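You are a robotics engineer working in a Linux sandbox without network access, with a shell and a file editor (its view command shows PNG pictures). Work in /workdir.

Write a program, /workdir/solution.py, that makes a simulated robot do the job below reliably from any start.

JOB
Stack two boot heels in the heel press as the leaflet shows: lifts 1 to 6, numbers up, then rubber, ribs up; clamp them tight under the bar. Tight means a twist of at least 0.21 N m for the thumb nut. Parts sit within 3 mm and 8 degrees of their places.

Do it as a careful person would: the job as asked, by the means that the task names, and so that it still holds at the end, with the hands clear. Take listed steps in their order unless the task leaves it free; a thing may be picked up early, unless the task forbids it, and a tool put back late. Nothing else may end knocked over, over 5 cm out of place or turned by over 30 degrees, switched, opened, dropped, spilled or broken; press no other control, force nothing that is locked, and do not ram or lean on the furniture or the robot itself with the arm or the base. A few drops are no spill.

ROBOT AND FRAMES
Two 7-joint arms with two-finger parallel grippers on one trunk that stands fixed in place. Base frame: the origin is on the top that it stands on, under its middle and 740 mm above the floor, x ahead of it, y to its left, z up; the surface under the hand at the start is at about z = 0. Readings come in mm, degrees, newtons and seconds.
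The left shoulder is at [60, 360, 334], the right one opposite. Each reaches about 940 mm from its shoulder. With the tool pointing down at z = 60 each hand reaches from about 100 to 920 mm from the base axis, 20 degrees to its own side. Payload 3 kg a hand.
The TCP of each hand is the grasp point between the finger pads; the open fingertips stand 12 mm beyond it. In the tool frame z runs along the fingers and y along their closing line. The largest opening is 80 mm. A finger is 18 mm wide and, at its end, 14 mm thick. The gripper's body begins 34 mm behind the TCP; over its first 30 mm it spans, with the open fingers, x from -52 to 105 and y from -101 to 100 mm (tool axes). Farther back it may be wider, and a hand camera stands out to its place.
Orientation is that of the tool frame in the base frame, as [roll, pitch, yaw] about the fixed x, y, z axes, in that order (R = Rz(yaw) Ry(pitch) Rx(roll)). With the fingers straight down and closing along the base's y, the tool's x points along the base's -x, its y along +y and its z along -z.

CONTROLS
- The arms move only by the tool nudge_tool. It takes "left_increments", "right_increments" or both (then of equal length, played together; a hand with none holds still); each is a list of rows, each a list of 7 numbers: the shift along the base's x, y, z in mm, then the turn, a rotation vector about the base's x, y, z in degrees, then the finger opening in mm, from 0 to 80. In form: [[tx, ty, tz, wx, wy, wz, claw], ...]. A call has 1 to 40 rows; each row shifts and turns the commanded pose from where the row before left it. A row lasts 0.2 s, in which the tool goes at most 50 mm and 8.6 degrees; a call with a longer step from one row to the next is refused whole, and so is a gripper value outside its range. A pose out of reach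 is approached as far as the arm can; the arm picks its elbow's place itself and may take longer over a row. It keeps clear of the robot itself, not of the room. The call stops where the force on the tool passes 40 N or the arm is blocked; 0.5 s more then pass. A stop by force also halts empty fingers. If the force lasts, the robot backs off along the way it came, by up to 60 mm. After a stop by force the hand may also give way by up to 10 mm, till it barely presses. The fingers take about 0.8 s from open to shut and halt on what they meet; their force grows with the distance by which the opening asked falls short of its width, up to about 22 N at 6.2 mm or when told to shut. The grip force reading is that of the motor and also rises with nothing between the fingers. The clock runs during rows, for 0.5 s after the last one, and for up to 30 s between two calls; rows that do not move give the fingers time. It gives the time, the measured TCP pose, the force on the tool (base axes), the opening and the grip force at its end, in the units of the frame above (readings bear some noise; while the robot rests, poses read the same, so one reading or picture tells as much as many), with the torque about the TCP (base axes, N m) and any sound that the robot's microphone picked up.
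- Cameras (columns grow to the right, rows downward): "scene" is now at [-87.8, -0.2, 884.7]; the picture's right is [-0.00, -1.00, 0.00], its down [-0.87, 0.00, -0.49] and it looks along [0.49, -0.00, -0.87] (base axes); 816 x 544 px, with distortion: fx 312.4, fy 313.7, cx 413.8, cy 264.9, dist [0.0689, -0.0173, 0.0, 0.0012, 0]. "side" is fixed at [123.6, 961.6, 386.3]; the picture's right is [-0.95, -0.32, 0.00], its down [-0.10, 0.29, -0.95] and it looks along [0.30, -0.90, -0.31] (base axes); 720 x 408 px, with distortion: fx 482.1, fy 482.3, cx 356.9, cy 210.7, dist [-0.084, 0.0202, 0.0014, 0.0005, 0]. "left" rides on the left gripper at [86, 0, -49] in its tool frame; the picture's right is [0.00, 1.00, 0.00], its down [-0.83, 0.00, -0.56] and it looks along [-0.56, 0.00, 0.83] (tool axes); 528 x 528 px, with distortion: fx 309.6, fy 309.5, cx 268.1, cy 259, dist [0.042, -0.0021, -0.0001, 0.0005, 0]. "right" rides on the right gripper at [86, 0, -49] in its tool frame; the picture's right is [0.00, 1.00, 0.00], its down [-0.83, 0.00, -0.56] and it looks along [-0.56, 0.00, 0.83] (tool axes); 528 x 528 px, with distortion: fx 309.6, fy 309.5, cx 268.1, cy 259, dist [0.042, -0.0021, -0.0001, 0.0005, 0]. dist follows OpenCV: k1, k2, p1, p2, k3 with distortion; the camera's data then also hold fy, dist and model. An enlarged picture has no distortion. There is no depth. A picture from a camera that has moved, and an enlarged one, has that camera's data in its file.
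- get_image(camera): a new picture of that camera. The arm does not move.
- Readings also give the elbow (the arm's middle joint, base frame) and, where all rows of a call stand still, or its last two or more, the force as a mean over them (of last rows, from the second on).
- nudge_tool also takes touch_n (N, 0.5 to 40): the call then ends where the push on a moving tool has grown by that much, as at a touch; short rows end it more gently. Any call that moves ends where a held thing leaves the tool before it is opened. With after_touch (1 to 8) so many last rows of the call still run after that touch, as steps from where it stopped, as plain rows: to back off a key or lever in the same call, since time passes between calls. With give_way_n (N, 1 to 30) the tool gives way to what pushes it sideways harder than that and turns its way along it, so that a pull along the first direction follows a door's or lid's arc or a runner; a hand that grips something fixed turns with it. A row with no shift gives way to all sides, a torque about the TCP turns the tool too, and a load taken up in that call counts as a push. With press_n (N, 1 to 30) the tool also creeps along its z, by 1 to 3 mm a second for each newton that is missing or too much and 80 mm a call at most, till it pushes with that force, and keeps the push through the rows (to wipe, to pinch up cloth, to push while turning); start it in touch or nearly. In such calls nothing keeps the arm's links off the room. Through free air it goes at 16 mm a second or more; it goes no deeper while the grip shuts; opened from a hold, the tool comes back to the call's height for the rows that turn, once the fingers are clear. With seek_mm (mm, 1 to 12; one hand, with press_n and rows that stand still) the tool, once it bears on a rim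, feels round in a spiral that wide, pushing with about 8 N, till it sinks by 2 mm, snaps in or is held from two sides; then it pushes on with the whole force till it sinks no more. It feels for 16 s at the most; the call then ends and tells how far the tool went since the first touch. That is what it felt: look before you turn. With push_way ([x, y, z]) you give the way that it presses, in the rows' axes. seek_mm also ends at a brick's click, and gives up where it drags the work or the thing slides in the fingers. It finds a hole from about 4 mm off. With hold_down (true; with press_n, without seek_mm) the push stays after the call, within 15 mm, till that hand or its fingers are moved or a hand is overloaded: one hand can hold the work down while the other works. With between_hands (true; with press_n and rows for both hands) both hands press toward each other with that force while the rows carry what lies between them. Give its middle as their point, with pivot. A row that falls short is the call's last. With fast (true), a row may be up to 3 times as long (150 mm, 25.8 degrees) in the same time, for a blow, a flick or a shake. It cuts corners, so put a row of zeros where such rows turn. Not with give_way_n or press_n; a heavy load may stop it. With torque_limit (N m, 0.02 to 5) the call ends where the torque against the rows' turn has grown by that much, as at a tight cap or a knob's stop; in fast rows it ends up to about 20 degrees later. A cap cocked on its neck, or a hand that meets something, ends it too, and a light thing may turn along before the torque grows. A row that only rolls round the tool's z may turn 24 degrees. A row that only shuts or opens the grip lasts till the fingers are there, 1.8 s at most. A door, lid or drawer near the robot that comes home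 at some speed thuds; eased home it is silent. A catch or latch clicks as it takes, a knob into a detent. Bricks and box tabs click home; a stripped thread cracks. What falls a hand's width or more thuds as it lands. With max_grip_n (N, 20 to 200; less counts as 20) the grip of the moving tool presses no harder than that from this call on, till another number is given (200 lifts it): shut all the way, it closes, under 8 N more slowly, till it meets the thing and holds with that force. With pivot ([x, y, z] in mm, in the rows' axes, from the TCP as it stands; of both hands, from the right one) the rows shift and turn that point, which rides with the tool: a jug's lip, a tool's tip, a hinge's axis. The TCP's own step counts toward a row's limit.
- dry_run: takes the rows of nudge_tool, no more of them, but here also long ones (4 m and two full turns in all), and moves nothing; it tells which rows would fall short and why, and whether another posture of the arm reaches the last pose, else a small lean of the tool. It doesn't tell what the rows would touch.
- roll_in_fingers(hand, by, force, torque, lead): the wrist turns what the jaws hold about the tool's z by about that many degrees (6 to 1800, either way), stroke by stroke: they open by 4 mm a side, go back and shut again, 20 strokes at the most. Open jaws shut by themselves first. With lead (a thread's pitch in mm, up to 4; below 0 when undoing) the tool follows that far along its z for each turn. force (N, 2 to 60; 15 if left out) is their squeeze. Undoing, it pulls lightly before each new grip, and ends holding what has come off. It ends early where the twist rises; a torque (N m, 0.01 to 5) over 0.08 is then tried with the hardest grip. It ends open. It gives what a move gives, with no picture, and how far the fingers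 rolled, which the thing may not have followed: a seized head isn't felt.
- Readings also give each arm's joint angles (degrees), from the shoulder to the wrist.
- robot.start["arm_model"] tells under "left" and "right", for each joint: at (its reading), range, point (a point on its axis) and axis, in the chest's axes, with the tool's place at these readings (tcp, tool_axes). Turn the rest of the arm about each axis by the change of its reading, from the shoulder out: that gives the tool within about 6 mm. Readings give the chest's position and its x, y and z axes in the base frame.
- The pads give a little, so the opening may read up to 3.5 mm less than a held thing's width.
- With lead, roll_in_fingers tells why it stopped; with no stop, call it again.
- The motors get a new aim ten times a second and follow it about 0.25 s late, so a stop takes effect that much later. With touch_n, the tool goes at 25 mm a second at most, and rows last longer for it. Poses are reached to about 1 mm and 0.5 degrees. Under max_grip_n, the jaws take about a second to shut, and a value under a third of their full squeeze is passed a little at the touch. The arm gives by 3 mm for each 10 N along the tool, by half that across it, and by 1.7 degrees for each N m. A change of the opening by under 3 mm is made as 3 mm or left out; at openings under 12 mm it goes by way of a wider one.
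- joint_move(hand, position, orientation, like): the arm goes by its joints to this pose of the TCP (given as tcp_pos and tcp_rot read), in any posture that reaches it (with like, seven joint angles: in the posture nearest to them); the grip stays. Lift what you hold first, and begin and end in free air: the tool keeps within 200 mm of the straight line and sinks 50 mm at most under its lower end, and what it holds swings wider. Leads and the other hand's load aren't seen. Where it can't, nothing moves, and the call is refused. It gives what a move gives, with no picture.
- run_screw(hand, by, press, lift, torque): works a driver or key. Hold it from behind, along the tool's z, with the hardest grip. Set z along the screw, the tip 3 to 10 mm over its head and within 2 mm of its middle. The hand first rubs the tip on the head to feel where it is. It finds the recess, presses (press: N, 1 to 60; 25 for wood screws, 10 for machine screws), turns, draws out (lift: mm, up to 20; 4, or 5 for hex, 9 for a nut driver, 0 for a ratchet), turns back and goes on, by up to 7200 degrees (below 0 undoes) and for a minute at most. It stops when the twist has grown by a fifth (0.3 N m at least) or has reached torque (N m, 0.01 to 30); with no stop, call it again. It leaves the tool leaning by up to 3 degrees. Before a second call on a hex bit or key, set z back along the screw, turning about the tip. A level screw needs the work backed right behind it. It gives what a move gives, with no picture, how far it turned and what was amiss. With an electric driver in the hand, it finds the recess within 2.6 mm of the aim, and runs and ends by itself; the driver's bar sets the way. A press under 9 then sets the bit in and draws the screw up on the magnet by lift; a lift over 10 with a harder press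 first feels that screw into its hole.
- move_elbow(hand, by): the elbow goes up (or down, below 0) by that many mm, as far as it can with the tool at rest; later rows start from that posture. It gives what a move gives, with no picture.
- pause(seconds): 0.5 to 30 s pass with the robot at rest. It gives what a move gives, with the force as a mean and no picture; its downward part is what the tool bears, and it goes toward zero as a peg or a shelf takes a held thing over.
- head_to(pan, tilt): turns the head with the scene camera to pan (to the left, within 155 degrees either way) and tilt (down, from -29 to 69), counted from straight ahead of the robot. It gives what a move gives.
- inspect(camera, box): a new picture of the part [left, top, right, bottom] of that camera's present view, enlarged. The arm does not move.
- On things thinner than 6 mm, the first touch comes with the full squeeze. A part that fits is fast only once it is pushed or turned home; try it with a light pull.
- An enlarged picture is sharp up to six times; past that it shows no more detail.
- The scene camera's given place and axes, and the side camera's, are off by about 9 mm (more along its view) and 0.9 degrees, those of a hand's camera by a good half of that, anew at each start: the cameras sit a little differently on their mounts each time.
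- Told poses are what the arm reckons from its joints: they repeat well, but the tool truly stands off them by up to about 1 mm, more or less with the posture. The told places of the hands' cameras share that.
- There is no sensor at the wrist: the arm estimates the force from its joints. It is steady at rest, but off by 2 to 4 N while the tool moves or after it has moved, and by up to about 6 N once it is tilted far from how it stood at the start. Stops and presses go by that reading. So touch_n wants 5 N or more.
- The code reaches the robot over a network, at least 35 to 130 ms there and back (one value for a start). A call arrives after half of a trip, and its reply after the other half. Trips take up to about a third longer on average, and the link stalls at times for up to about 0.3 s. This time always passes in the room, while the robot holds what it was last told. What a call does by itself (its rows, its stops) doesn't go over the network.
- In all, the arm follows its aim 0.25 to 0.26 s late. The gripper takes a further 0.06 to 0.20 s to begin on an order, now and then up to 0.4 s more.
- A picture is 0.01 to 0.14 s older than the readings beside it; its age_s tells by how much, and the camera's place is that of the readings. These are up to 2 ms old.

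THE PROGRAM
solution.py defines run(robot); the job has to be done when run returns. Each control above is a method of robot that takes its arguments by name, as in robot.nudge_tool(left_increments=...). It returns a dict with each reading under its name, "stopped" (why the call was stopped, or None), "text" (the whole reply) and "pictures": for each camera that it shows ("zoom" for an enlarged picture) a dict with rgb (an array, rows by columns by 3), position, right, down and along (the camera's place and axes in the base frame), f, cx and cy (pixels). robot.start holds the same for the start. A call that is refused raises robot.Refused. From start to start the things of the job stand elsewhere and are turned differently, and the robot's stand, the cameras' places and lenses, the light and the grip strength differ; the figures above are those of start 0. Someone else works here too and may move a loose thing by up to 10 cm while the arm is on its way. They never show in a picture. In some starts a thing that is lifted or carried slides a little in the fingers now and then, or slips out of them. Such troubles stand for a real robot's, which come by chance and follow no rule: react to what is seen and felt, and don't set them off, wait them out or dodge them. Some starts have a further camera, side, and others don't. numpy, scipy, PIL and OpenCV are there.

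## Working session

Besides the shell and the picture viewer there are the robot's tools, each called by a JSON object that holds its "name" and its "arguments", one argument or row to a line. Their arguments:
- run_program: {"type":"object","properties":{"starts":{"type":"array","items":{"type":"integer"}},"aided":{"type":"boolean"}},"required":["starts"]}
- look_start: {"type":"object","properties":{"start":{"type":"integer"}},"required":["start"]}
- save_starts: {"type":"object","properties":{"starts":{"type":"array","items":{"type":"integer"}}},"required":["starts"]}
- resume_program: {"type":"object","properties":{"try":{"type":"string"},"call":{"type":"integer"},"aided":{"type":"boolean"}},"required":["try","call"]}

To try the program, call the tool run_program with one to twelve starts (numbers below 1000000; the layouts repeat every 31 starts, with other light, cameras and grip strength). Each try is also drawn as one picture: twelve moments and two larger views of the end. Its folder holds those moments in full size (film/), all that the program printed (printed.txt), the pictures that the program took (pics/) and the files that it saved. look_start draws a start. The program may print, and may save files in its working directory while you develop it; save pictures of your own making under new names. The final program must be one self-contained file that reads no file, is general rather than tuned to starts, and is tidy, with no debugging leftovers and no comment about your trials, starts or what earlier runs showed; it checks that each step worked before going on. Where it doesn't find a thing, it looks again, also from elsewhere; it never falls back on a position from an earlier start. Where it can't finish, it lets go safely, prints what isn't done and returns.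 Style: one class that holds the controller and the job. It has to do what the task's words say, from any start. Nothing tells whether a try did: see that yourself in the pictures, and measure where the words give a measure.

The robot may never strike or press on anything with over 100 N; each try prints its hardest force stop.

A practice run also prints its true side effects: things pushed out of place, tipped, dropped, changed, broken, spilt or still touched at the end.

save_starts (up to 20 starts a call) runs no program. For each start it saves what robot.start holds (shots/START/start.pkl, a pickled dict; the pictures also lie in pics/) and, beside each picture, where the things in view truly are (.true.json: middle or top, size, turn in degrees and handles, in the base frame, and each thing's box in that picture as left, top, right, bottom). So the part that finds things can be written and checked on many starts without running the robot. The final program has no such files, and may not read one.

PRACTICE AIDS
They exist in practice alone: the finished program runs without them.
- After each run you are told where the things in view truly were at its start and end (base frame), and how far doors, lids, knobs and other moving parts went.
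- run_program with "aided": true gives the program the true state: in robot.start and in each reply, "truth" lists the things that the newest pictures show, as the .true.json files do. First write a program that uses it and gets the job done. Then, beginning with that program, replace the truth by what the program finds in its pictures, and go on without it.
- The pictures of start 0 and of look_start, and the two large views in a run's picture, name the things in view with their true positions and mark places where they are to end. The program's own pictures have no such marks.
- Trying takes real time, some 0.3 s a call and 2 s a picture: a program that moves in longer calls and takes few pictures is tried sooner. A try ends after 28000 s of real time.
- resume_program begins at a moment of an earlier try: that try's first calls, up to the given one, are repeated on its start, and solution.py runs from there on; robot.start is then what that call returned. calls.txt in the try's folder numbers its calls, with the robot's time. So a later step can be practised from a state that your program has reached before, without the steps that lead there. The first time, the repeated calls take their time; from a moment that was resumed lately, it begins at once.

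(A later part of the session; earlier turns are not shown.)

```bash
cd /workdir/dev; sed -n 1,460p src/b_job.py
```

```text
# ---------------------------------------------------------------------------- the job

CRUISE = 135.0                      # height of the TCP between places
ROOM = 7.0                          # by how much open fingers are wider than a part
PITCH, NUT_RUN = 1.25, 8.0          # of the studs' thread; from its start down to the bar
NUT_FREE = 1.2                      # down to this height over the bar a nut turns freely
TIGHT = 0.21                        # N m
LYING = (3, 3, 0, 0, 0, 4)          # how far off a guess may be, for a thing flat on the table
POINT_DOWN = pose(turn=(0, 180, 0))
MEETING = pose((400, 0, 380))       # where one hand takes a part from the other
NEEDED = dict.fromkeys(HEEL, 2) | {"bar": 1, "nut": 2}
SYMMETRY = dict.fromkeys(HEEL, (0,)) | {"bar": (0, 180), "nut": range(0, 360, 20)}


def stance(yaw, lean, place=(0, 0, 0)):
    """A tool pose, pointing down, turned by yaw and leaning so that its camera rises."""
    return pose(place, yaw * UP) @ pose(turn=(0, lean, 0)) @ POINT_DOWN


def tip_depth(lean):
    """How far the fingertips reach below the TCP."""
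    return 12 * np.cos(np.radians(lean)) + 9 * abs(np.sin(np.radians(lean)))


def pinch(kind, yaw, lean, cost, uses, offset=0):
    """A way to hold a thing between the fingers, with their tips just off the table. Its leeway is
    how far short of that they may stop."""
    x, y, _ = carry(pose(turn=-yaw * UP), SHAPES[kind].rim[:, 0]).T
    between = y[abs(x - offset) < 10]
    place = (offset, (between.min() + between.max()) / 2, tip_depth(lean) + 1.3)
    return Record(tool=pose(turn=yaw * UP) @ stance(0, lean, place), width=np.ptp(between), cost=cost,
                  uses=uses, leeway=2.5)


def dab(kind, yaw, lean):
    """A way to set the fingertips on a thing's top."""
    *sides, height = SHAPES[kind].size
    place = (np.sign(lean) * (min(sides) / 2 - 10), 0, height + tip_depth(lean) + 1)
    return Record(tool=pose(turn=yaw * UP) @ stance(0, lean, place), width=0, cost=8,
                  uses={"slide"}, leeway=2.5)


def grips(kind):
    """Ways to take a thing, the handiest first, and their uses: to seat it in the press, which
    needs its holes in sight; to carry it elsewhere; or to slide it over the table."""
    ways = []
    if kind == "bar":
        for lean in (10, 20, 30, 42):
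            cost = abs(lean - 20) / 8
            ways += [pinch(kind, 0, lean, cost, {"slide"}, offset) for offset in (80, 103)]
            for offset in np.arange(-16, min(60, 91 - lean), 12):
                holes_hidden = offset > 1.3 * lean - 20
                ways.append(pinch(kind, 0, lean, cost + abs(offset + 4) / 6 + 3 * holes_hidden,
                                  {"seat", "slide"}, offset))
    elif kind == "nut":
        ways += [pinch(kind, 0, lean, lean / 12, {"seat", "carry"}) for lean in (0, 15, 30, 42)]
        ways.append(pinch(kind, 90, 15, 9, {"carry"}))
    else:
        for yaw, lean in product((90, 0, 180, -90), range(-30, 51, 10)):
            uses = {"seat", "carry"} if lean >= -10 else {"carry"}
            ways.append(pinch(kind, yaw, lean, abs(lean - 20) / 8 + 2 * (yaw != 90), uses))
    ways += [dab(kind, yaw, lean) for yaw in range(0, 360 // len(SYMMETRY[kind]), 30) for lean in (-20, 30, 42)]
    return sorted(ways, key=lambda way: way.cost)


def snatches(kind, frame):
    """Ways to take a thing that lies askew by two opposite points of its rim, with the fingertips
    well below these."""
    rim, height, ways = SHAPES[kind].rim, SHAPES[kind].size[2], []
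    centre = carry(frame, height / 2 * UP[None])[0]
    for yaw, offset in product(range(0, 360, 15), (0, -40, 40) if kind == "bar" else (0, -8, 8)):
        heading = inv(frame) @ pose(centre, yaw * UP)
        x, y, z = carry(inv(heading), rim[:, 0] * (1, 1, 0) + height / 2 * UP).T
        between = np.flatnonzero(abs(x - offset) < 9)
        if not len(between):
            continue
        ends, closing = between[y[between].argsort()[[0, -1]]], heading[:3, 1]
        width = np.ptp(y[ends]) + height * abs(closing[2])
        on_finger_edge = abs(x[ends] - offset) > 6
        skew = abs(rim[ends, 1] @ closing) @ on_finger_edge + 2 * np.ptp(z[ends]) / (width + 1)
        for lean in (-15, 0, 20, 40) if 20 < width < 70 and skew < 0.8 else ():
            tips = max(z[ends].min() - height / 2 - 5, 1.3 - centre[2])
            place = (offset, y[ends].mean(), tips + tip_depth(lean))
            ways.append(Record(tool=heading @ stance(0, lean, place), width=width, uses={"carry"}, leeway=9.5,
                               cost=15 * skew + abs(lean - 20) / 15 + bool(offset)))
    return sorted(ways, key=lambda way: way.cost)


def seats():
    """Each part's place in the press, in the leaflet's order."""
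    def seat(kind, side, place, entry):
        """entry: the top of what it goes onto. slack, proud: how far above its place it may
        stop, and does stand. tried: whether a part has set out for it. strokes: made on it."""
        return Record(kind=kind, side=side, frame=pose(place), entry=entry, proud=NUT_RUN * (kind == "nut"),
                      slack={"rubber": 1.5, "nut": 11}.get(kind, 2.8), tried=False, filled=False, strokes=[])

    height, sides = PLATE_TOP, (1, -1)
    for kind in HEEL:
        size = SHAPES[kind].size
        for side in sides:
            yield seat(kind, side, (side * HEEL_X, FLAT_EDGE_Y + size[1] / 2, height), PIN_TOP)
        height += size[2]
    yield seat("bar", 0, (0, STUD_Y, height), STUD_TOP)
    for side in sides:
        yield seat("nut", side, (side * STUD_X, STUD_Y, height + SHAPES["bar"].size[2]), STUD_TOP)


GRIPS = {kind: grips(kind) for kind in NEEDED}


class HeelPressJob:
    """Drives both arms and does the job. A step that fails raises RuntimeError."""

    def __init__(self, robot):
        self.robot = robot
        self.now = dict(robot.start)
        self.lenses = {}
        for camera in (*HANDS, "scene"):
            picture = robot.start["pictures"][camera]
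            lens = self.lenses[camera] = self.lens_of(picture)
            lens.size, lens.mount = np.array(picture["rgb"].shape[1::-1]), np.eye(4)
            lens.eye = inv(self.carrier(camera)) @ lens.eye
        self.opening, self.slant = dict.fromkeys(HANDS, 80.0), dict.fromkeys(HANDS, UP)
        self.aim = {hand: self.tool(hand) for hand in HANDS}
        self.press = self.home = self.leaflet = self.held = self.trying = None
        self.last_handled = None
        self.seats, self.loose, self.shunned = list(seats()), [], []
        self.surveyed = False
        self.random = np.random.default_rng(0)

    # ------------------------------------------------------------------------ readings

    def call(self, control, **arguments):
        """Uses a control, keeps its readings, and checks that a held thing is still there."""
        reply = getattr(self.robot, control)(**arguments)
        self.now.update(reply)
        if held := self.held:
            self.last_handled = self.tool(held.hand)[:3, 3] * (1, 1, 0)
            if (self.width(held.hand) < 0.6 * held.width
                    or f"({held.hand} hand): the held thing left" in str(reply.get("stopped"))):
                self.held = None
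                raise RuntimeError(f"the {held.kind} slipped out of the fingers")
        return reply

    def tool(self, hand):
        turn = Rotation.from_euler("xyz", self.now[f"{hand}_tcp_rot"], degrees=True)
        return pose(self.now[f"{hand}_tcp_pos"], turn.as_rotvec(degrees=True))

    def joints(self, hand):
        return np.array(self.now[f"{hand}_joint angles"], float)

    def width(self, hand):
        return self.now[f"{hand}_gripper_width"]

    def spheres_now(self, hand):
        """The whole arm as spheres (x, y, z, radius)."""
        spheres = np.r_[ARM_SPHERES, gripper_spheres(self.width(hand))]
        return np.c_[arm_spheres(hand, self.joints(hand), spheres), spheres[:, 4]]

    # ------------------------------------------------------------------------ the room

    @property
    def placed(self):
        return [seat for seat in self.seats if seat.filled]

    def place_of(self, seat):
        return raised(self.press @ seat.frame, max(0, seat.proud))

    def things(self, apart_from=None):
        """Boxes round the loose parts and those in the press."""
        return ([body(thing.kind, thing.frame) for thing in self.loose if thing is not apart_from]
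                + [body(seat.kind, self.place_of(seat)) for seat in self.placed if seat is not apart_from])

    def posts(self):
        """Boxes round the press's studs and pins."""
        posts = [(side * STUD_X, STUD_Y, STUD_TOP, 4) for side in (-1, 1)]
        posts += [(side * HEEL_X + pin * PIN_X, FLAT_EDGE_Y + PIN_INSET, PIN_TOP, 2)
                  for side, pin in product((-1, 1), repeat=2)]
        return [box((x, y, top / 2), (radius, radius, top / 2 + 1), radius, self.press)
                for x, y, top, radius in posts]

    def fixtures(self):
        """Boxes round the press, the leaflet and all that stands behind the work."""
        boxes = [box((900, 0, 135), (450, 1200, 135)), box((720, 0, 500), (100, 1500, 500))]
        if self.leaflet is not None:
            page, foot = self.leaflet @ pose(turn=(LEAFLET_SLOPE, 0, 0)), self.leaflet[:3, 3]
            boxes = [box((0, 148, -15), (214, 152, 19), 0, page),
                     box((0, 90, 20), (214, 70, 25), 0, self.leaflet),
                     box((foot[0] + 260, 0, 500), (100, 1500, 500)),
                     box((foot[0] + 170, self.press[1, 3] - 950, 135), (200, 500, 135))]
        if self.press is not None:
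            boxes += self.posts() + [body("press", self.press)]
        return boxes + ARM_BASES

    def arm_gap(self, hand, joints, others):
        """How clear the arm is of itself, the mast, the room and the other arm: a row for each of
        its postures, a column for each of the other arm's."""
        spheres = np.r_[ARM_SPHERES, HAND_SPHERES[WRIST_SPHERES]]
        centres, links, radii = arm_spheres(hand, joints, spheres), spheres[:, 0], spheres[:, 4]
        inner, outer = np.nonzero((links[:, None] <= 1) & (links >= 4) | (links[:, None] <= 3) & (links == 7))
        own = norm(centres[:, inner] - centres[:, outer], axis=2) - radii[inner] - radii[outer]
        mast = np.hypot(centres[..., 0] + 10, centres[..., 1]) - radii - 45
        upper = (links >= 2) & (links < 7)
        room = gaps(self.fixtures() + [box((0, 0, 0), (2000, 2000, 20))], centres[:, upper], radii[upper])
        apart = [(cdist(centres.reshape(-1, 3), other) - radii).min(1).reshape(-1, len(radii)) - radii
                 for other in arm_spheres(OTHER[hand], others, spheres)]
        return np.minimum(np.min([own.min(1), mast.min(1), room - 10], 0), np.min(apart, 2) - 8).T

    @staticmethod
    def hand_gap(tools, opening, boxes, load=None):
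        """How clear the gripper, with its load, is of the boxes at these tool poses."""
        spheres = gripper_spheres(opening)[:, 1:]
        if load:
            half = SHAPES[load.kind].size / 2
            filling = grid(*[(span - 8, (span - 8) / np.ceil(span / 20)) for span in half[:2]], 0)
            centres = carry(load.hold, filling + half * UP)
            spheres = np.r_[spheres, np.c_[centres, np.full(len(centres), 11)]]
        return gaps(boxes, carry(tools, spheres[:, :3]), spheres[:, 3])

    # ------------------------------------------------------------------------ planning

    def strain(self, hand, joints):
        """How awkward each posture is, with the other arm parked in each of its ways."""
        slack = np.minimum(joints - JOINT_LOW, JOINT_HIGH - joints)
        awkward = ((joints[:, 2] / 55) ** 2 + (joints[:, 4] / 70) ** 2
                   + np.maximum(0, 14 - slack).sum(1) / 6 + np.maximum(0, 45 - joints[:, 3]) / 8)
        gap, easiest = np.zeros((len(joints), len(PARKED))), awkward.argsort()[:40]
        gap[easiest] = self.arm_gap(hand, joints[easiest], PARKED)
        return np.where(gap > 6, awkward[:, None] + np.maximum(0, 35 - gap) / 6, np.inf)

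    def posture(self, hand, high, low=None):
        """The easiest posture at a tool pose from which the arm also gets down to a lower one,
        and its cost, for each way of parking the other arm; None if there is none."""
        joints = solve_joints(hand, high)
        below = joints if low is None else solve_joints(hand, low)
        if not (len(joints) and len(below)):
            return None
        changes = cdist(joints, below)
        costs = np.maximum(self.strain(hand, joints), self.strain(hand, below)[changes.argmin(1)])
        costs += np.maximum(0, changes.min(1, keepdims=True) - 35) / 5
        costs += [0.3 * (not self.parked(OTHER[hand], parking)) for parking in range(len(PARKED))]
        if costs.min() < 20:
            return Record(joints=joints[costs.argmin(0)], costs=costs.min(0))

    def descents(self, hand, low, opening, boxes, highest=None):
        """The way down to a tool pose, as a list of one or none: along the tool, or else plumb
        and ending at most so much above it."""
        slant = low[:3, 2] / low[2, 2] if highest is None else UP
        heights = np.arange(0, CRUISE - low[2, 3], 3.0)
        tools = pose(np.outer(heights, slant)) @ low
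        clear = self.hand_gap(tools, opening, boxes)
        last = np.flatnonzero(clear < (1 if highest is None else 2.5)).max(initial=-1) + 1
        way = 3 * last <= (highest or 0) and self.posture(hand, tools[-1], tools[last])
        if not way:
            return []
        way.hand, way.low, way.stop, way.slant = hand, low, heights[last], slant
        failures = sum(other.hand == hand and near(other.low, low, 12, 12) for other in self.shunned)
        way.costs += np.maximum(0, way.costs - 6)
        way.costs += max(0, 6 - clear[last:].min()) ** 2 / 7 + way.stop / 8 + 5 * failures
        return [way]

    def access(self, thing, frame, highest=None):
        """A function that tells a hand's ways to hold a thing at a pose with its grip of some rank."""
        boxes = [solid for solid in self.fixtures() + self.things(apart_from=thing)
                 if carry(solid.frame, solid.half[None] * UP)[0, 2] > frame[2, 3] + 3]

        @cache
        def ways(hand, rank):
            grip = GRIPS[thing.kind][rank]
            return [way for turn in SYMMETRY[thing.kind] for way in self.descents(
                hand, frame @ pose(turn=turn * UP) @ grip.tool, grip.width + ROOM, boxes, highest)]
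        return ways

    def access_to_seat(self, thing, seat):
        """The same for a seat, where a small part may be let go once it is well on its pins or stud."""
        goal = self.press @ seat.frame
        return self.access(thing, goal, 0 if seat.kind == "bar" else max(0.0, seat.entry - 12 - goal[2, 3]))

    @staticmethod
    def transfer(grips, source, target, use="seat"):
        """The best hand, grip and postures to take a thing from one pose to another."""
        best = Record(cost=np.inf)
        for (rank, grip), hand in product(enumerate(grips), HANDS):
            if grip.cost < best.cost and use in grip.uses:
                for pick in source(hand, rank):
                    for put in target(hand, rank):
                        costs = grip.cost + pick.costs + put.costs
                        if costs.min() < best.cost and (use != "slide" or near(pick.low, put.low, np.inf, 1)):
                            best = Record(hand=hand, grip=grip, pick=pick, put=put, cost=costs.min(),
                                          parking=costs.argmin(), use=use)
        return best

    def free_places(self, thing):
        """Some handy poses on the table with room for a thing."""
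        middle, radius = self.press[1, 3], norm(SHAPES[thing.kind].size[:2]) / 2 + 3
        places = pose(grid((180, 10), (300, 10), 0) + (290, middle - 20, 0), -90 * UP)
        clear = gaps(self.fixtures() + self.things(apart_from=thing), places[:, None, :3, 3], radius)
        return scattered(places[clear > 0], (360, middle - 260, 0), 70)

    def slides(self, thing):
        """Some poses that a thing can be slid to: the bar toward the right arm, a small part
        away from what is nearest to it."""
        start, boxes = thing.frame, self.fixtures() + self.things(apart_from=thing)
        outline = SHAPES[thing.kind].rim[::3, 0]
        places = around(start, (180, 60), (40, 20)) if thing.kind == "bar" else around(start, (60, 15), (60, 15))
        sweeps = np.linspace(start, places, 12, axis=1)[:, 2:]
        clear = gaps([solid for solid in boxes if not solid.skin], carry(sweeps, outline), 3).min(1)
        places = places[(clear > 0) & (gaps(boxes, carry(places, outline), 3) > 0)]
        if thing.kind == "bar":
            return scattered(places, start[:3, 3] + (60, -200, 0), 70)
        outward = abs(places[:, 1, 3] - self.press[1, 3])
        places = places[outward < max(300, abs(start - self.press)[1, 3] + 10)]
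        trials = start[:3, 3] + circle(0, 0, 40, 20)
        return scattered(places, 3 * trials[gaps(boxes, trials[:, None], 0).argmax()] - 2 * start[:3, 3], 25)

    def hand_passes(self, slide):
        """Whether the hand stays clear of the press's posts and the arms' bases all along a slide."""
        tools = np.linspace(slide.pick.low, slide.put.low, 12)
        return self.hand_gap(tools, slide.grip.width + ROOM, self.posts() + ARM_BASES).min() > 0

    def plan(self, thing, seat):
        """The transfer of a thing to its seat or, where two are much easier than one, to a free place."""
        if askew(thing):
            return self.plan_rescue(thing)
        source, target = self.access(thing, thing.frame), self.access_to_seat(thing, seat)
        best = self.transfer(GRIPS[thing.kind], source, target)
        least, free = best.cost - 7, [] if thing.kind == "bar" else self.free_places(thing)
        relays = [(place, "carry", 3) for place in free]
        relays += [(place, "slide", 3 if thing.kind == "bar" else 14) for place in self.slides(thing)]
        relays += [(place @ pose(turn=turn * UP), "carry", 22) for turn in (90, 180, 270) for place in free]
        for place, use, good_enough in relays:
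            if least > good_enough:
                halfway = self.access(thing, place)
                first = self.transfer(GRIPS[thing.kind], source, halfway, use)
                if first.cost < least and (use == "carry" or self.hand_passes(first)):
                    if (cost := first.cost + self.transfer(GRIPS[thing.kind], halfway, target).cost) < least:
                        best, least = first, cost - 2
        return best if best.cost < np.inf else self.plan_rescue(thing)

    def plan_rescue(self, thing):
        """How to lift a part that lies askew or hemmed in, and lay it on a free place."""
        grips, rim = snatches(thing.kind, thing.frame), SHAPES[thing.kind].rim[:, 0] * (1, 1, 0)
        boxes = self.fixtures() + self.things(apart_from=thing) + [box((0, 0, -50), (2000, 2000, 50))]
        boxes = [Record(**vars(solid) | {"skin": solid.skin - 2}) for solid in boxes]

        def access(frame, highest):
            return cache(lambda hand, rank: self.descents(hand, frame @ grips[rank].tool,
                                                          grips[rank].width + ROOM, boxes, highest))

        tilt = turn_of(inv(levelled(thing.frame)) @ thing.frame)
        rest = pose(turn=tilt * 50 / max(50, norm(tilt)))
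        rest, source = raised(rest, -carry(rest, rim)[:, 2].min()), access(thing.frame, 9)
        plans = [self.transfer(grips, source, access(place @ pose(turn=turn * UP) @ rest, 15), "carry")
                 for place in self.free_places(thing)[:3] for turn in range(0, 360, 180 if thing.kind == "bar" else 60)]
        if all(plan.cost == np.inf for plan in plans):
            self.forget(thing)
            raise RuntimeError(f"neither hand gets at the {thing.kind}")
        return min(plans, key=lambda plan: plan.cost)

    def plan_handover(self):
        """How the other hand takes the held part from behind, in the air, and lays it down."""
        held, hand, best = self.held, OTHER[self.held.hand], Record(cost=np.inf)
        places = [self.access(held, place @ pose(turn=turn * UP))
                  for place in self.free_places(held)[:3] for turn in (0, 90, 180, 270)]
        for rank, grip in enumerate(GRIPS[held.kind]):
            crosswise = abs(held.plan.grip.tool[:3, 1] @ grip.tool[:3, 1]) < 0.5
            if not (grip.width and crosswise and 0 < grip.tool[2, 0] < 0.4):
                continue
            put = min((way for ways in places for way in ways(hand, rank)),
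                      key=lambda way: way.costs.min(), default=None)
            for spin in range(0, 360, 30) if put else ():
                frame = MEETING @ pose(turn=(90 if hand == "left" else -90, 0, 0)) @ pose(turn=spin * UP)
                low = frame @ turned_over(held.kind) @ grip.tool
                give = self.posture(held.hand, frame @ inv(held.hold))
                take = give and self.posture(hand, low @ pose(-90 * UP), low)
                if take and (cost := give.costs[held.plan.parking] + take.costs.min() + put.costs.min()) < best.cost:
                    best = Record(hand=hand, grip=grip, put=put, use="carry", parking=put.costs.argmin(), cost=cost,
                                  give=give.joints[held.plan.parking], take=take.joints[take.costs.argmin()])
        if best.cost == np.inf:
            raise RuntimeError(f"the hands have no room to turn the {held.kind} over")
        return best

    def plan_strokes(self, seat):
        """The hand, grip and posture that give long, easy strokes clockwise on a nut."""
        ways, best = self.access(seat, self.press @ seat.frame, 0), Record(cost=np.inf)
        for (rank, grip), hand in product(enumerate(GRIPS["nut"]), HANDS):
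            for first in ways(hand, rank) if grip.width else ():
                costs = first.costs
                for sweep in range(20, 121, 20):
                    turned = first.low @ inv(grip.tool) @ pose(turn=-sweep * UP) @ grip.tool
                    there = [way.costs for way in ways(hand, rank) if near(way.low, turned, 1, 1)]
                    costs = np.maximum(costs, there[0] if there else np.inf)
                    if (cost := grip.cost + costs.min() + 240 / sweep) < best.cost:
                        best = Record(grip=grip, way=first, sweep=sweep, cost=cost, parking=costs.argmin())
        if best.cost == np.inf:
            raise RuntimeError("neither hand has room to turn the nut")
        return best

    def clearance(self, hand, joints):
        """How clear of everything the arm, its hand and its load are in each of these postures."""
        other_fingers = box((0, 0, -5), (32, 55, 25), 0, self.tool(OTHER[hand]))
        boxes = self.fixtures() + self.things() + [box((0, 0, 0), (2000, 2000, 40)), other_fingers]
        load = self.held if self.held and self.held.hand == hand else None
        return np.minimum(self.arm_gap(hand, joints, self.joints(OTHER[hand])[None])[:, 0],
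                          self.hand_gap(tool_at(hand, joints), self.opening[hand], boxes, load))

    def leg_is_clear(self, hand, start, end, margin):
        joints = np.linspace(start, end, 3 + int(abs(end - start).max() / 4))
        tips = tool_at(hand, joints)[:, :3, 3]
        return (norm(tips - np.linspace(tips[0], tips[-1], len(tips)), axis=1).max() < 150
                and tips[:, 2].min() > tips[[0, -1], 2].min() - 30
                and self.clearance(hand, joints).min() > margin)

    def stopovers(self, hand, ends, margin):
        """Clear postures for a way between two others: upright ones, and such farther ahead at each end."""
        line, (fold, share) = np.linspace(*ends, 400), self.random.random((2, 400, 1))
        upright = np.c_[line[:, 0] + 0.8 * line[:, 2], (0, 0, 120, 0, 60) + fold * (-40, 0, 30, 0, 20), line[:, 6]]
        groups = [line + np.minimum(1.4 * share, 1) * (upright - line) + self.random.normal(0, 10, (400, 7))]
        for end, tool in zip(ends, tool_at(hand, ends)):
            shifts = product((0, 90, 200), [0], (60, 200))
            joints = np.concatenate([solve_joints(hand, pose(shift) @ tool) for shift in shifts])
            groups.append(joints[norm(joints - end, axis=1).argsort()[:60]])
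        groups = [np.clip(group, JOINT_LOW, JOINT_HIGH) for group in groups if len(group)]
        return np.concatenate([self.random.permutation(group[self.clearance(hand, group) > margin])[:50]
                               for group in groups])

    def route(self, hand, goal, direct):
        """Postures that lead to the goal by clear legs, if any: the shortest way through scattered ones."""
        ends = np.array([self.joints(hand), goal])
        margin = min(20, self.clearance(hand, ends).min() - 3)
        if direct and self.leg_is_clear(hand, *ends, margin):
            return [goal]
        nodes = np.r_[ends, self.stopovers(hand, ends, margin + 10)]
        lengths, checked = norm(nodes[:, None] - nodes, axis=2) + 25, set()
        lengths[0, 1] = lengths[1, 0] = 0
        for _ in range(900):
            toward_goal = dijkstra(lengths, indices=1, return_predecessors=True)[1]
            if toward_goal[0] < 0:
                break
            path = [0]
            while path[-1] != 1:
                path.append(toward_goal[path[-1]])
            for leg in zip(path, path[1:]):
                if leg not in checked and not self.leg_is_clear(hand, *nodes[list(leg)], margin):
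                    lengths[leg] = lengths[leg[::-1]] = 0
                    break
                checked.add(leg)
            else:
                return nodes[path[1:]]
        return []

    # ------------------------------------------------------------------------ moving

    def nudge(self, hand, rows, **options):
        rows = [[*map(float, row), float(self.opening[hand])] for row in rows]
        return self.call("nudge_tool", **{f"{hand}_increments": rows}, **options)

    def glide(self, hand, goal, step=25.0, settle=2, **options):
```

```bash
cd /workdir/dev; sed -n 460,900p src/b_job.py
```

```text
    def glide(self, hand, goal, step=25.0, settle=2, **options):
        """Moves the tool in a straight line. Tells whether it arrived."""
        start = self.aim[hand]
        change = np.r_[goal[:3, 3] - start[:3, 3], turn_of(goal @ inv(start))]
        parts = int(np.clip(np.ceil(max(norm(change[:3]) / step, norm(change[3:]) / 7.5)), 1, 38))
        stopped = self.nudge(hand, [change / parts] * parts + [np.zeros(6)] * settle, **options)["stopped"]
        if not (stopped or options or near(self.tool(hand), goal, 4, 3)):
            stopped = self.nudge(hand, np.zeros((3, 6)))["stopped"]
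        arrived = not stopped and near(self.tool(hand), goal, 4, 3)
        self.aim[hand] = goal if arrived else self.tool(hand)
        return arrived

    def move(self, hand, goal, **options):
        """The same, where the tool has to arrive."""
        if not self.glide(hand, goal, **options):
            raise RuntimeError(f"the {hand} hand did not get there ({self.now['stopped'] or 'out of reach'})")

    def seek(self, hand, width):
        """Feels round with what the hand holds, under a light push, till it sinks."""
        self.nudge(hand, np.zeros((2, 6)), press_n=8, seek_mm=width, push_way=[0, 0, -1])
        say("seek", self.now["stopped"]) #DEV
        self.aim[hand] = self.tool(hand)

    def set_fingers(self, hand, opening):
        self.opening[hand] = min(opening, 80)
        self.nudge(hand, np.zeros((2, 6)))

    def hop(self, hand, joints):
        """Takes an arm to a posture in one move of its joints. Tells whether the robot found a way."""
        tool = tool_at(hand, joints)
        angles = Rotation.from_matrix(tool[:3, :3]).as_euler("xyz", degrees=True)
        try:
            stopped = self.call("joint_move", hand=hand, position=tool[:3, 3].tolist(),
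                                orientation=angles.tolist(), like=joints.tolist())["stopped"]
        except self.robot.Refused:
            return False
        self.aim[hand] = self.tool(hand) if stopped else tool
        if stopped:
            raise RuntimeError(f"the {hand} arm was stopped: {stopped}")
        return True

    def swing(self, hand, goal):
        """Takes an arm to a posture by a clear route."""
        for attempt in range(5):
            route = self.route(hand, goal, direct=attempt == 0)
            if len(route) and all(self.hop(hand, joints) for joints in route):
                return
        raise RuntimeError(f"no clear way for the {hand} arm")

    def rise(self, hand):
        """Takes the hand back up the way that it came down; by its joints, if it sticks on that way."""
        tool, slant, self.slant[hand] = self.aim[hand], self.slant[hand], UP
        goal = pose((CRUISE - tool[2, 3]) * slant) @ tool
        if tool[2, 3] < CRUISE - 20 and not self.glide(hand, goal, step=15) and self.aim[hand][2, 3] < CRUISE - 20:
            joints = solve_joints(hand, goal)
            if self.now["stopped"] or not len(joints):
                raise RuntimeError(f"the {hand} hand does not come up")
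            self.swing(hand, joints[norm(joints - self.joints(hand), axis=1).argmin()])

    def travel(self, hand, goal):
        self.rise(hand)
        self.swing(hand, goal)

    def parked(self, hand, parking=slice(None)):
        return (abs(PARKED[parking] - self.joints(hand)).max(-1) < 18).any()

    def park(self, hand):
        if not self.parked(hand):
            self.travel(hand, PARKED[0])

    def reach(self, hand, way, parking):
        """Takes an arm to a planned posture, once the other arm is parked as the plan has it."""
        if not self.parked(OTHER[hand], parking):
            if not self.held:
                self.park(hand)
            self.travel(OTHER[hand], PARKED[parking])
        self.travel(hand, way.joints[parking])

    # ------------------------------------------------------------------------ looking

    @staticmethod
    def lens_of(picture):
        axes = Rotation.from_matrix(np.c_[picture["right"], picture["down"], picture["along"]])
        return Record(eye=pose(picture["position"], axes.as_rotvec(degrees=True)), focal=picture["f"],
                      centre=np.array([picture["cx"], picture["cy"]]))

    def carrier(self, camera):
        return self.tool(camera) if camera in HANDS else np.eye(4)

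    def look(self, camera, centre=None, radius=None):
        """A new picture: the whole view, or the part of it round a point."""
        lens = self.lenses[camera]
        middle, half = lens.size / 2, lens.size / 2
        if centre is not None:
            pixel, scale = project(lens, carry(inv(self.carrier(camera)), centre[None]))
            half = half * min(1, radius / scale[0] / half.min())
            middle = np.clip(pixel[0], half, lens.size - half)
        corners = np.r_[middle - half, middle + half].round().astype(int).tolist()
        picture = self.call("inspect", camera=camera, box=corners)["pictures"]["zoom"]
        shot = self.lens_of(picture)
        shot.eye = shot.eye @ lens.mount
        shot.image = picture["rgb"].astype(np.float32)
        shot.slopes = slopes(shot.image, 1.0)
        shot.spheres = np.concatenate([self.spheres_now(hand) for hand in HANDS if hand != camera])
        if camera in HANDS:
            fingers = gripper_spheres(self.width(camera))[len(HAND_SPHERES):]
            shot.spheres = np.r_[shot.spheres, np.c_[carry(self.tool(camera), fingers[:, 1:4]), fingers[:, 4]]]
        return shot

    def viewpoint(self, hand, target, distance, yaw, lean):
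        """A posture in which the hand's camera looks at a point, or None."""
        tool = stance(yaw, lean)
        tool[:3, 3] = target - carry(tool @ self.lenses[hand].eye, distance * UP[None])[0]
        if self.hand_gap(tool, 80, self.fixtures()) > 25:
            return self.posture(hand, tool)

    def look_from(self, hand, view, target, radius):
        """A picture from a viewpoint, or None if the arm does not get there."""
        try:
            self.reach(hand, view, view.costs.argmin())
        except RuntimeError:
            return None
        self.set_fingers(hand, 80)
        return self.look(hand, target, radius)

    def look_over(self, target, distance=280):
        """A picture of a place from whichever hand sees it best, or None."""
        views = [(view.costs.min() + abs(lean - 30) / 10, hand, view)
                 for hand, yaw, lean in product(HANDS, range(-90, 91, 45), (30, 10))
                 if (view := self.viewpoint(hand, target, distance, yaw, lean))]
        for _, hand, view in sorted(views, key=lambda view: view[0])[:3]:
            if shot := self.look_from(hand, view, target, 0.6 * distance):
                return shot
        return None

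    def sight_press(self, shot, guess, span, spread=(3, 3, 6, 1, 1, 2)):
        """The press as a picture shows it, searched for within span of the guess, or None. Once the
        bar hides most of the plate, the bar has the last word."""
        if span > 20:
            guess = search(shot, "press", around(guess, (span, 7), (span, 7), yaw=(36, 4)), 7)
        if span:
            guess = search(shot, "press", around(guess, (16, 2), (16, 2), yaw=(5, 1)), 2)
        load = [body(self.held.kind, self.tool(self.held.hand) @ self.held.hold)] if self.held else []
        stacks = [body(seat.kind, guess @ inv(self.press) @ self.place_of(seat)) for seat in self.placed]
        plate = fit(shot, "press", guess, spread, load + stacks)
        seen = plate.frame if plate.match > 0.7 and plate.seen > (0.3 if span else 0.14) else None
        for seat in (seat for seat in self.placed if seat.kind == "bar"):
            bar = fit(shot, "bar", guess @ seat.frame, spread, load)
            if bar.seen > 0.25 and bar.match > 0.75 and (seen is None or not near(seen @ seat.frame, bar.frame, 1.8, 1)):
                seen = bar.frame @ inv(seat.frame)
        return seen

    def find_press(self):
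        """Finds the press with the head's camera, giving that sighting, else with the hands' cameras."""
        whole = self.look("scene")
        for y in (200, 400, 0):
            guess = search(whole, "press", around(pose((240, y, 0), -90 * UP), (160, 8), (120, 8), yaw=(40, 5)), 8)
            shot = self.look("scene", guess[:3, 3], 170)
            self.press = self.sight_press(shot, guess, 20)
            if self.press is not None:
                return [(shot, fit(shot, "press", levelled(self.press), (3, 3, 12, 0, 0, 2), reach=4).frame)]
        for y in (400, 200, 0, -200):
            shot = self.look_over(np.array([240.0, y, 0]), 400)
            self.press = shot and self.sight_press(shot, pose((240, y, 0), -90 * UP), 140)
            if self.press is not None:
                return []
        raise RuntimeError("the press is nowhere to be seen")

    def find_leaflet(self):
        guess = pose((540, self.press[1, 3], 4), -90 * UP)
        shot = self.look("scene", guess[:3, 3] + (60, 0, 100), 290)
        self.leaflet = search(shot, "leaflet", around(guess, (180, 6), (114, 6), yaw=(12, 2)), 6)

    def correct_mount(self, camera, sightings, spread):
        """Finds how a camera sits on its mount, and where the press stands, from views of the press."""
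        lens, corners = self.lenses[camera], np.array(rectangle(232, 96, PLATE_TOP))

        def unpack(x):
            return pose(x[:3], x[3:6]), self.press @ pose((*x[6:8], 0), x[8] * UP)

        def misfit(x):
            mount, press = unpack(x)
            errors = []
            for shot, seen in sightings:
                pixels, scale = project(shot, carry(seen, corners))
                moved = shot.eye @ inv(mount) @ inv(shot.eye) @ press
                errors.append((project(shot, carry(moved, corners))[0] - pixels) * scale[:, None] / 0.4)
            return np.r_[np.ravel(errors), x / spread]

        mount, self.press = unpack(least_squares(misfit, np.zeros(9)).x)
        lens.mount = lens.mount @ mount

    def calibrate(self, from_head):
        """Ties each camera to the arms by looking at the press from several sides."""
        self.press, doubt = levelled(self.press), 20
        for hand in HANDS:
            target = self.press[:3, 3] + PLATE_TOP * UP
            views = []
            for yaw in range(-120, 121, 20):
                choices = (self.viewpoint(hand, target, 240, yaw, lean) for lean in (10, 25, 45))
                views += islice((view for view in choices if view and view.costs.min() < 4), 1)
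            sightings = []
            for index in sorted({0, len(views) // 2, len(views) - 1} if views else ()):
                shot = self.look_from(hand, views[index], target, 140)
                seen = shot and self.sight_press(shot, self.press, 42)
                if seen is not None:
                    sightings.append((shot, seen))
            if sightings:
                self.correct_mount(hand, sightings, (5, 5, 5, 0.5, 0.5, 0.5, doubt, doubt, doubt / 5))
                doubt = 1
            self.park(hand)
        self.correct_mount("scene", from_head, (9, 9, 12, 0.9, 0.9, 0.9, 0.1, 0.1, 0.02))

    def identify(self, shot, spot):
        """The part that lies at a coloured spot, told by its colour, size and holes, or None."""
        colour, fits = colour_of(shot, spot + 9 * UP, 12), []
        for kind in NEEDED:
            if SHAPES[kind].colour == colour:
                turns = 0 if kind == "nut" else (176, 8)
                guess = search(shot, kind, around(pose(spot), (10, 2), (10, 2), yaw=turns), 2)
                fits.append(fit(shot, kind, guess, LYING))
        best = max(fits, key=merit, default=None)
        return best if best and self.convincing(best, seen=0.7) else None

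    @staticmethod
    def convincing(found, seen=0.3, holes=0.55):
        least = {"bar": 0.4, "nut": 0.6, "rubber": 0.65 - found.holes / 8}.get(found.kind, 0.75)
        upturned_nut = found.kind == "nut" and found.match > 0.85
        return found.seen > seen and found.match > least and (found.holes >= holes or upturned_nut)

    def note(self, found):
        self.loose = [thing for thing in self.loose if norm((thing.frame - found.frame)[:2, 3]) > 20] + [found]

    def forget(self, thing):
        self.loose = [other for other in self.loose if other is not thing]

    def scan(self, shot, centre, span, doubted=None):
        """Brings the list of parts that lie flat on the table up to date with a picture. A part of
        the doubted kind has to fit closely."""
        strays = [thing for thing in self.loose if askew(thing)]
        blockers = (self.fixtures()[:2] + [body(seat.kind, self.place_of(seat)) for seat in self.placed]
                    + [body(thing.kind, thing.frame) for thing in strays])
        ring = np.array(circle(0, 0, 8, 40))
        self.loose = [thing for thing in self.loose if thing.kind == "bar" or askew(thing)
                      or abs(thing.frame[:3, 3] - centre).max() > span - 40
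                      or not visible(shot, carry(thing.frame, ring), blockers).all()]
        for spot in coloured_spots(shot, centre, span, blockers):
            found = self.identify(shot, spot)
            if found and (found.kind != doubted or found.match > 0.88):
                self.note(found)

    def scan_for_bar(self, shot, centre):
        guess = search(shot, "bar", around(pose(centre, -90 * UP), (112, 4), (112, 4), yaw=(44, 2)), 4)
        found = fit(shot, "bar", guess, LYING)
        if self.convincing(found, seen=0.6):
            self.loose = [thing for thing in self.loose if thing.kind != "bar"] + [found]

    def scan_for_stray(self, shots, kind, centre):
        """Notes a part that has fallen onto or against something. Tells whether there is one."""
        known = self.things()
        for frame in stray_poses(shots, kind, centre, known, self.random):
            fits = []
            for shot in shots:
                face = frame if (inv(frame) @ shot.eye)[2, 3] > 0 else frame @ turned_over(kind)
                fits.append(fit(shot, kind, face, (1, 1, 1, 2, 2, 2), self.posts(), reach=2))
            fits = [found for found in fits if found.seen > 0.5]
            apart = gaps(known, carry(frame, SHAPES[kind].size[None] * UP / 2), 0) > 1
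            if apart and any(map(self.convincing, fits)) and min(found.match for found in fits) > 0.55:
                stray = Record(kind=kind, frame=frame)
                self.loose.append(stray if askew(stray) else Record(kind=kind, frame=levelled(frame)))
                return True
        return False

    def missing(self):
        known = [thing.kind for thing in self.loose + self.placed]
        return [kind for kind, number in NEEDED.items() if known.count(kind) < number]

    def check_press(self):
        """Finds the press anew, from above."""
        shot = self.look_over(self.press[:3, 3], 300)
        return shot and (self.update_press(shot, span=120) or self.update_press(shot))

    def survey(self, wanted):
        """Looks the table over with the head's camera, then with the hands' while parts are missing."""
        if self.loose:
            self.check_press()
        for hand in HANDS:
            self.park(hand)
        middle, lately = self.press[1, 3], self.last_handled
        if "bar" in self.missing():
            behind = self.press[:3, 3] * (1, 1, 0) + (110, 0, 0)
            self.scan_for_bar(self.look("scene", behind, 200), behind)
        fields = [np.array([x, middle + y, 0]) for x, y in product((190, 420), (-280, 0, 280))]
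        fields += [] if lately is None else [lately]
        far, close = [self.look("scene", centre, 200) for centre in fields], []
        for shot, centre in zip(far, fields):
            self.scan(shot, centre, 210)
        places = [np.array([x, middle + y, 0]) for x, y in product((170, 310, 450), range(-320, 321, 160))]
        if lately is None:
            whole = self.look("scene")
            places.sort(key=lambda place: visible(whole, place + grid((80, 20), (80, 20), 0)).mean())
        else:
            places += [lately + (0, -50, 0), lately + (0, 50, 0)]
            places.sort(key=lambda place: norm(place - lately))
        self.surveyed = True
        for centre in places:
            doubted = wanted if lately is not None and len(close) < 2 else None
            if (self.missing() or doubted and not close) and (shot := self.look_over(centre)):
                self.scan(shot, centre, 190, doubted)
                if "bar" in self.missing():
                    self.scan_for_bar(shot, centre)
                close.append(shot)
                shots = close[-2:] + [far[cdist([centre], fields).argmin()]]
                if lately is not None and wanted in self.missing() and self.scan_for_stray(shots, wanted, centre):
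                    return

    # ------------------------------------------------------------------------ handling

    def sight_loose(self, hand, kind, expected):
        """The pose of a thing that should lie flat at a place, seen from close by, and whether it
        lies face down."""
        shot = self.look(hand, expected[:3, 3], 50 + SHAPES[kind].size[0] / 2)
        turns = 0 if kind == "nut" else (6, 1.5)
        guess = search(shot, kind, around(expected, (10, 2), (10, 2), yaw=turns), 2)
        found = fit(shot, kind, guess, (3, 3, 0.7, 0, 0, 4 * bool(turns)))
        found.frame[2, 3] = 0
        if kind == "nut":
            hub_up = fit(shot, kind, raised(found.frame, -NUT_HUB), LYING)
            if hub_up.match > max(0.75, found.match + 0.1):
                return levelled(hub_up.frame), True
        if not self.convincing(found, holes=0.4):
            self.scan_for_stray([shot], kind, expected[:3, 3])
            raise RuntimeError(f"the {kind} does not lie as it did")
        if not near(found.frame, expected, 8, 12):
            raise RuntimeError(f"the {kind} has shifted")
        return found.frame, face_down(shot, found)

    def approach(self, thing, plan):
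        """Brings the fingers down round a loose thing. Gives its pose, and whether it lies face down."""
        hand, grip, way = plan.hand, plan.grip, plan.pick
        self.trying, self.last_handled = way, thing.frame[:3, 3] * (1, 1, 0)
        self.reach(hand, way, plan.parking)
        self.opening[hand], self.slant[hand] = grip.width + ROOM, way.slant
        self.move(hand, pose(max(45, SHAPES[thing.kind].size[0] / 2) * way.slant) @ way.low)
        self.forget(thing)
        frame, overturned = way.low @ inv(grip.tool), False
        if not askew(thing):
            frame, overturned = self.sight_loose(hand, thing.kind, frame)
        low = raised(frame @ grip.tool, max(0, way.stop - 3))
        self.move(hand, pose(20 * way.slant) @ low)
        if not self.glide(hand, low, step=2 if askew(thing) else 4, touch_n=7):
            if (self.tool(hand) - frame @ grip.tool)[2, 3] > grip.leeway:
                raise RuntimeError(f"a finger met something beside the {thing.kind}")
            self.glide(hand, raised(self.aim[hand], 0.5))
        if any(plumb.costs[plan.parking] < way.costs[plan.parking] + 2
               for plumb in self.descents(hand, low, self.opening[hand], self.fixtures(), 0)):
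            self.slant[hand] = UP
        return frame, overturned

    def close_on(self, kind, frame, plan):
        """Shuts the fingers on a thing at a pose. Tells whether they hold it."""
        hand, width = plan.hand, plan.grip.width
        self.set_fingers(hand, 0)
        holding = 0.85 * width < self.width(hand) < width + 4
        if holding:
            self.held = Record(kind=kind, hand=hand, width=width, plan=plan, hold=inv(self.tool(hand)) @ frame)
        return holding

    def sight_held(self, shot):
        """Measures how the held thing sits in the fingers."""
        kind, tool = self.held.kind, self.tool(self.held.hand)
        spread = {"nut": (2, 2, 1, 2, 2, 0), "bar": (3, 1, 1.5, 1.5, 3, 1.5)}.get(kind, (2, 2, 1.5, 4, 4, 3))
        found = fit(shot, kind, tool @ self.held.hold, np.divide(spread, (2, 2, 3, 6, 6, 2)), reach=2)
        if merit(found) < 1.3:
            slips = around(tool, (14, 2), 0, (4, 2), 0, (40, 4), (12, 4)) @ self.held.hold
            for guess in (found.frame, search(shot, kind, slips, 2)):
                other = fit(shot, kind, guess, spread)
                if self.convincing(other, holes=0) and merit(other) > merit(found) + 0.08:
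                    found = other
        if not self.convincing(found, holes=0):
            raise RuntimeError(f"the {kind} does not sit as it should in the fingers")
        self.held.hold = inv(tool) @ found.frame

    def sight_both(self, hand):
        """Measures the held thing and the press in one picture, stepping aside if it hides the press."""
        here = self.tool(hand)
        for aside in (0, -40, 40):
            if aside:
                self.glide(hand, pose(aside * self.press[:3, 1]) @ raised(here, max(0, CRUISE - here[2, 3])))
            shot = self.look(hand)
            self.sight_held(shot)
            if self.update_press(shot) or self.update_press(shot, span=120):
                return
        raise RuntimeError("the press is out of sight")

    def let_go(self, hand):
        """Opens the fingers and takes the hand up."""
        width, self.held = self.held.width if self.held else self.width(hand), None
        self.set_fingers(hand, width + ROOM)
        self.rise(hand)

    def look_again(self, hand, kind, place):
        """Looks how a thing lies that the hand has just left on the table."""
        self.rise(hand)
        shot = self.look(hand)
        if kind == "bar":
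            self.scan_for_bar(shot, place[:3, 3])
        else:
            self.scan(shot, place[:3, 3], 70)

    def slide(self, kind, frame, plan):
        """Slides a thing over the table to a free place, between the fingers or under their tips."""
        hand, place, self.held = plan.hand, plan.put.low @ inv(plan.grip.tool), None
        options = {} if plan.grip.width else {"press_n": 8, "push_way": [0, 0, -1]}
        if options:
            self.glide(hand, self.aim[hand], settle=5, **options)
        self.glide(hand, pose((place - frame)[:3, 3]) @ self.aim[hand], step=4, **options)
        self.loose.append(Record(kind=kind, frame=place))
        self.shunned.append(plan.pick)
        if not options:
            self.set_fingers(hand, plan.grip.width + ROOM)
        self.glide(hand, raised(self.aim[hand], 8))
        self.look_again(hand, kind, place)

    def set_down(self):
        """Carries the held thing to its planned place on the table, else back to where it lay."""
        hand, kind, plan = self.held.hand, self.held.kind, self.held.plan
        way = plan.put if plan.use == "carry" else plan.pick
        self.reach(hand, way, plan.parking)
        self.slant[hand] = way.slant
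        self.move(hand, pose((way.stop + 30) * way.slant) @ way.low)
        self.glide(hand, raised(way.low, way.stop + 0.5), step=4, touch_n=7)
        self.let_go(hand)
        self.look_again(hand, kind, way.low @ inv(plan.grip.tool))

    def turn_over(self):
        """Lays the held part down with its other face up, by way of the other hand."""
        giver, kind, plan = self.held.hand, self.held.kind, self.plan_handover()
        say("handover", plan.cost, plan.give.round(), plan.take.round(), plan.put.low[:2, 3]) #DEV
        self.travel(giver, plan.give)
        if kind in HEEL:
```

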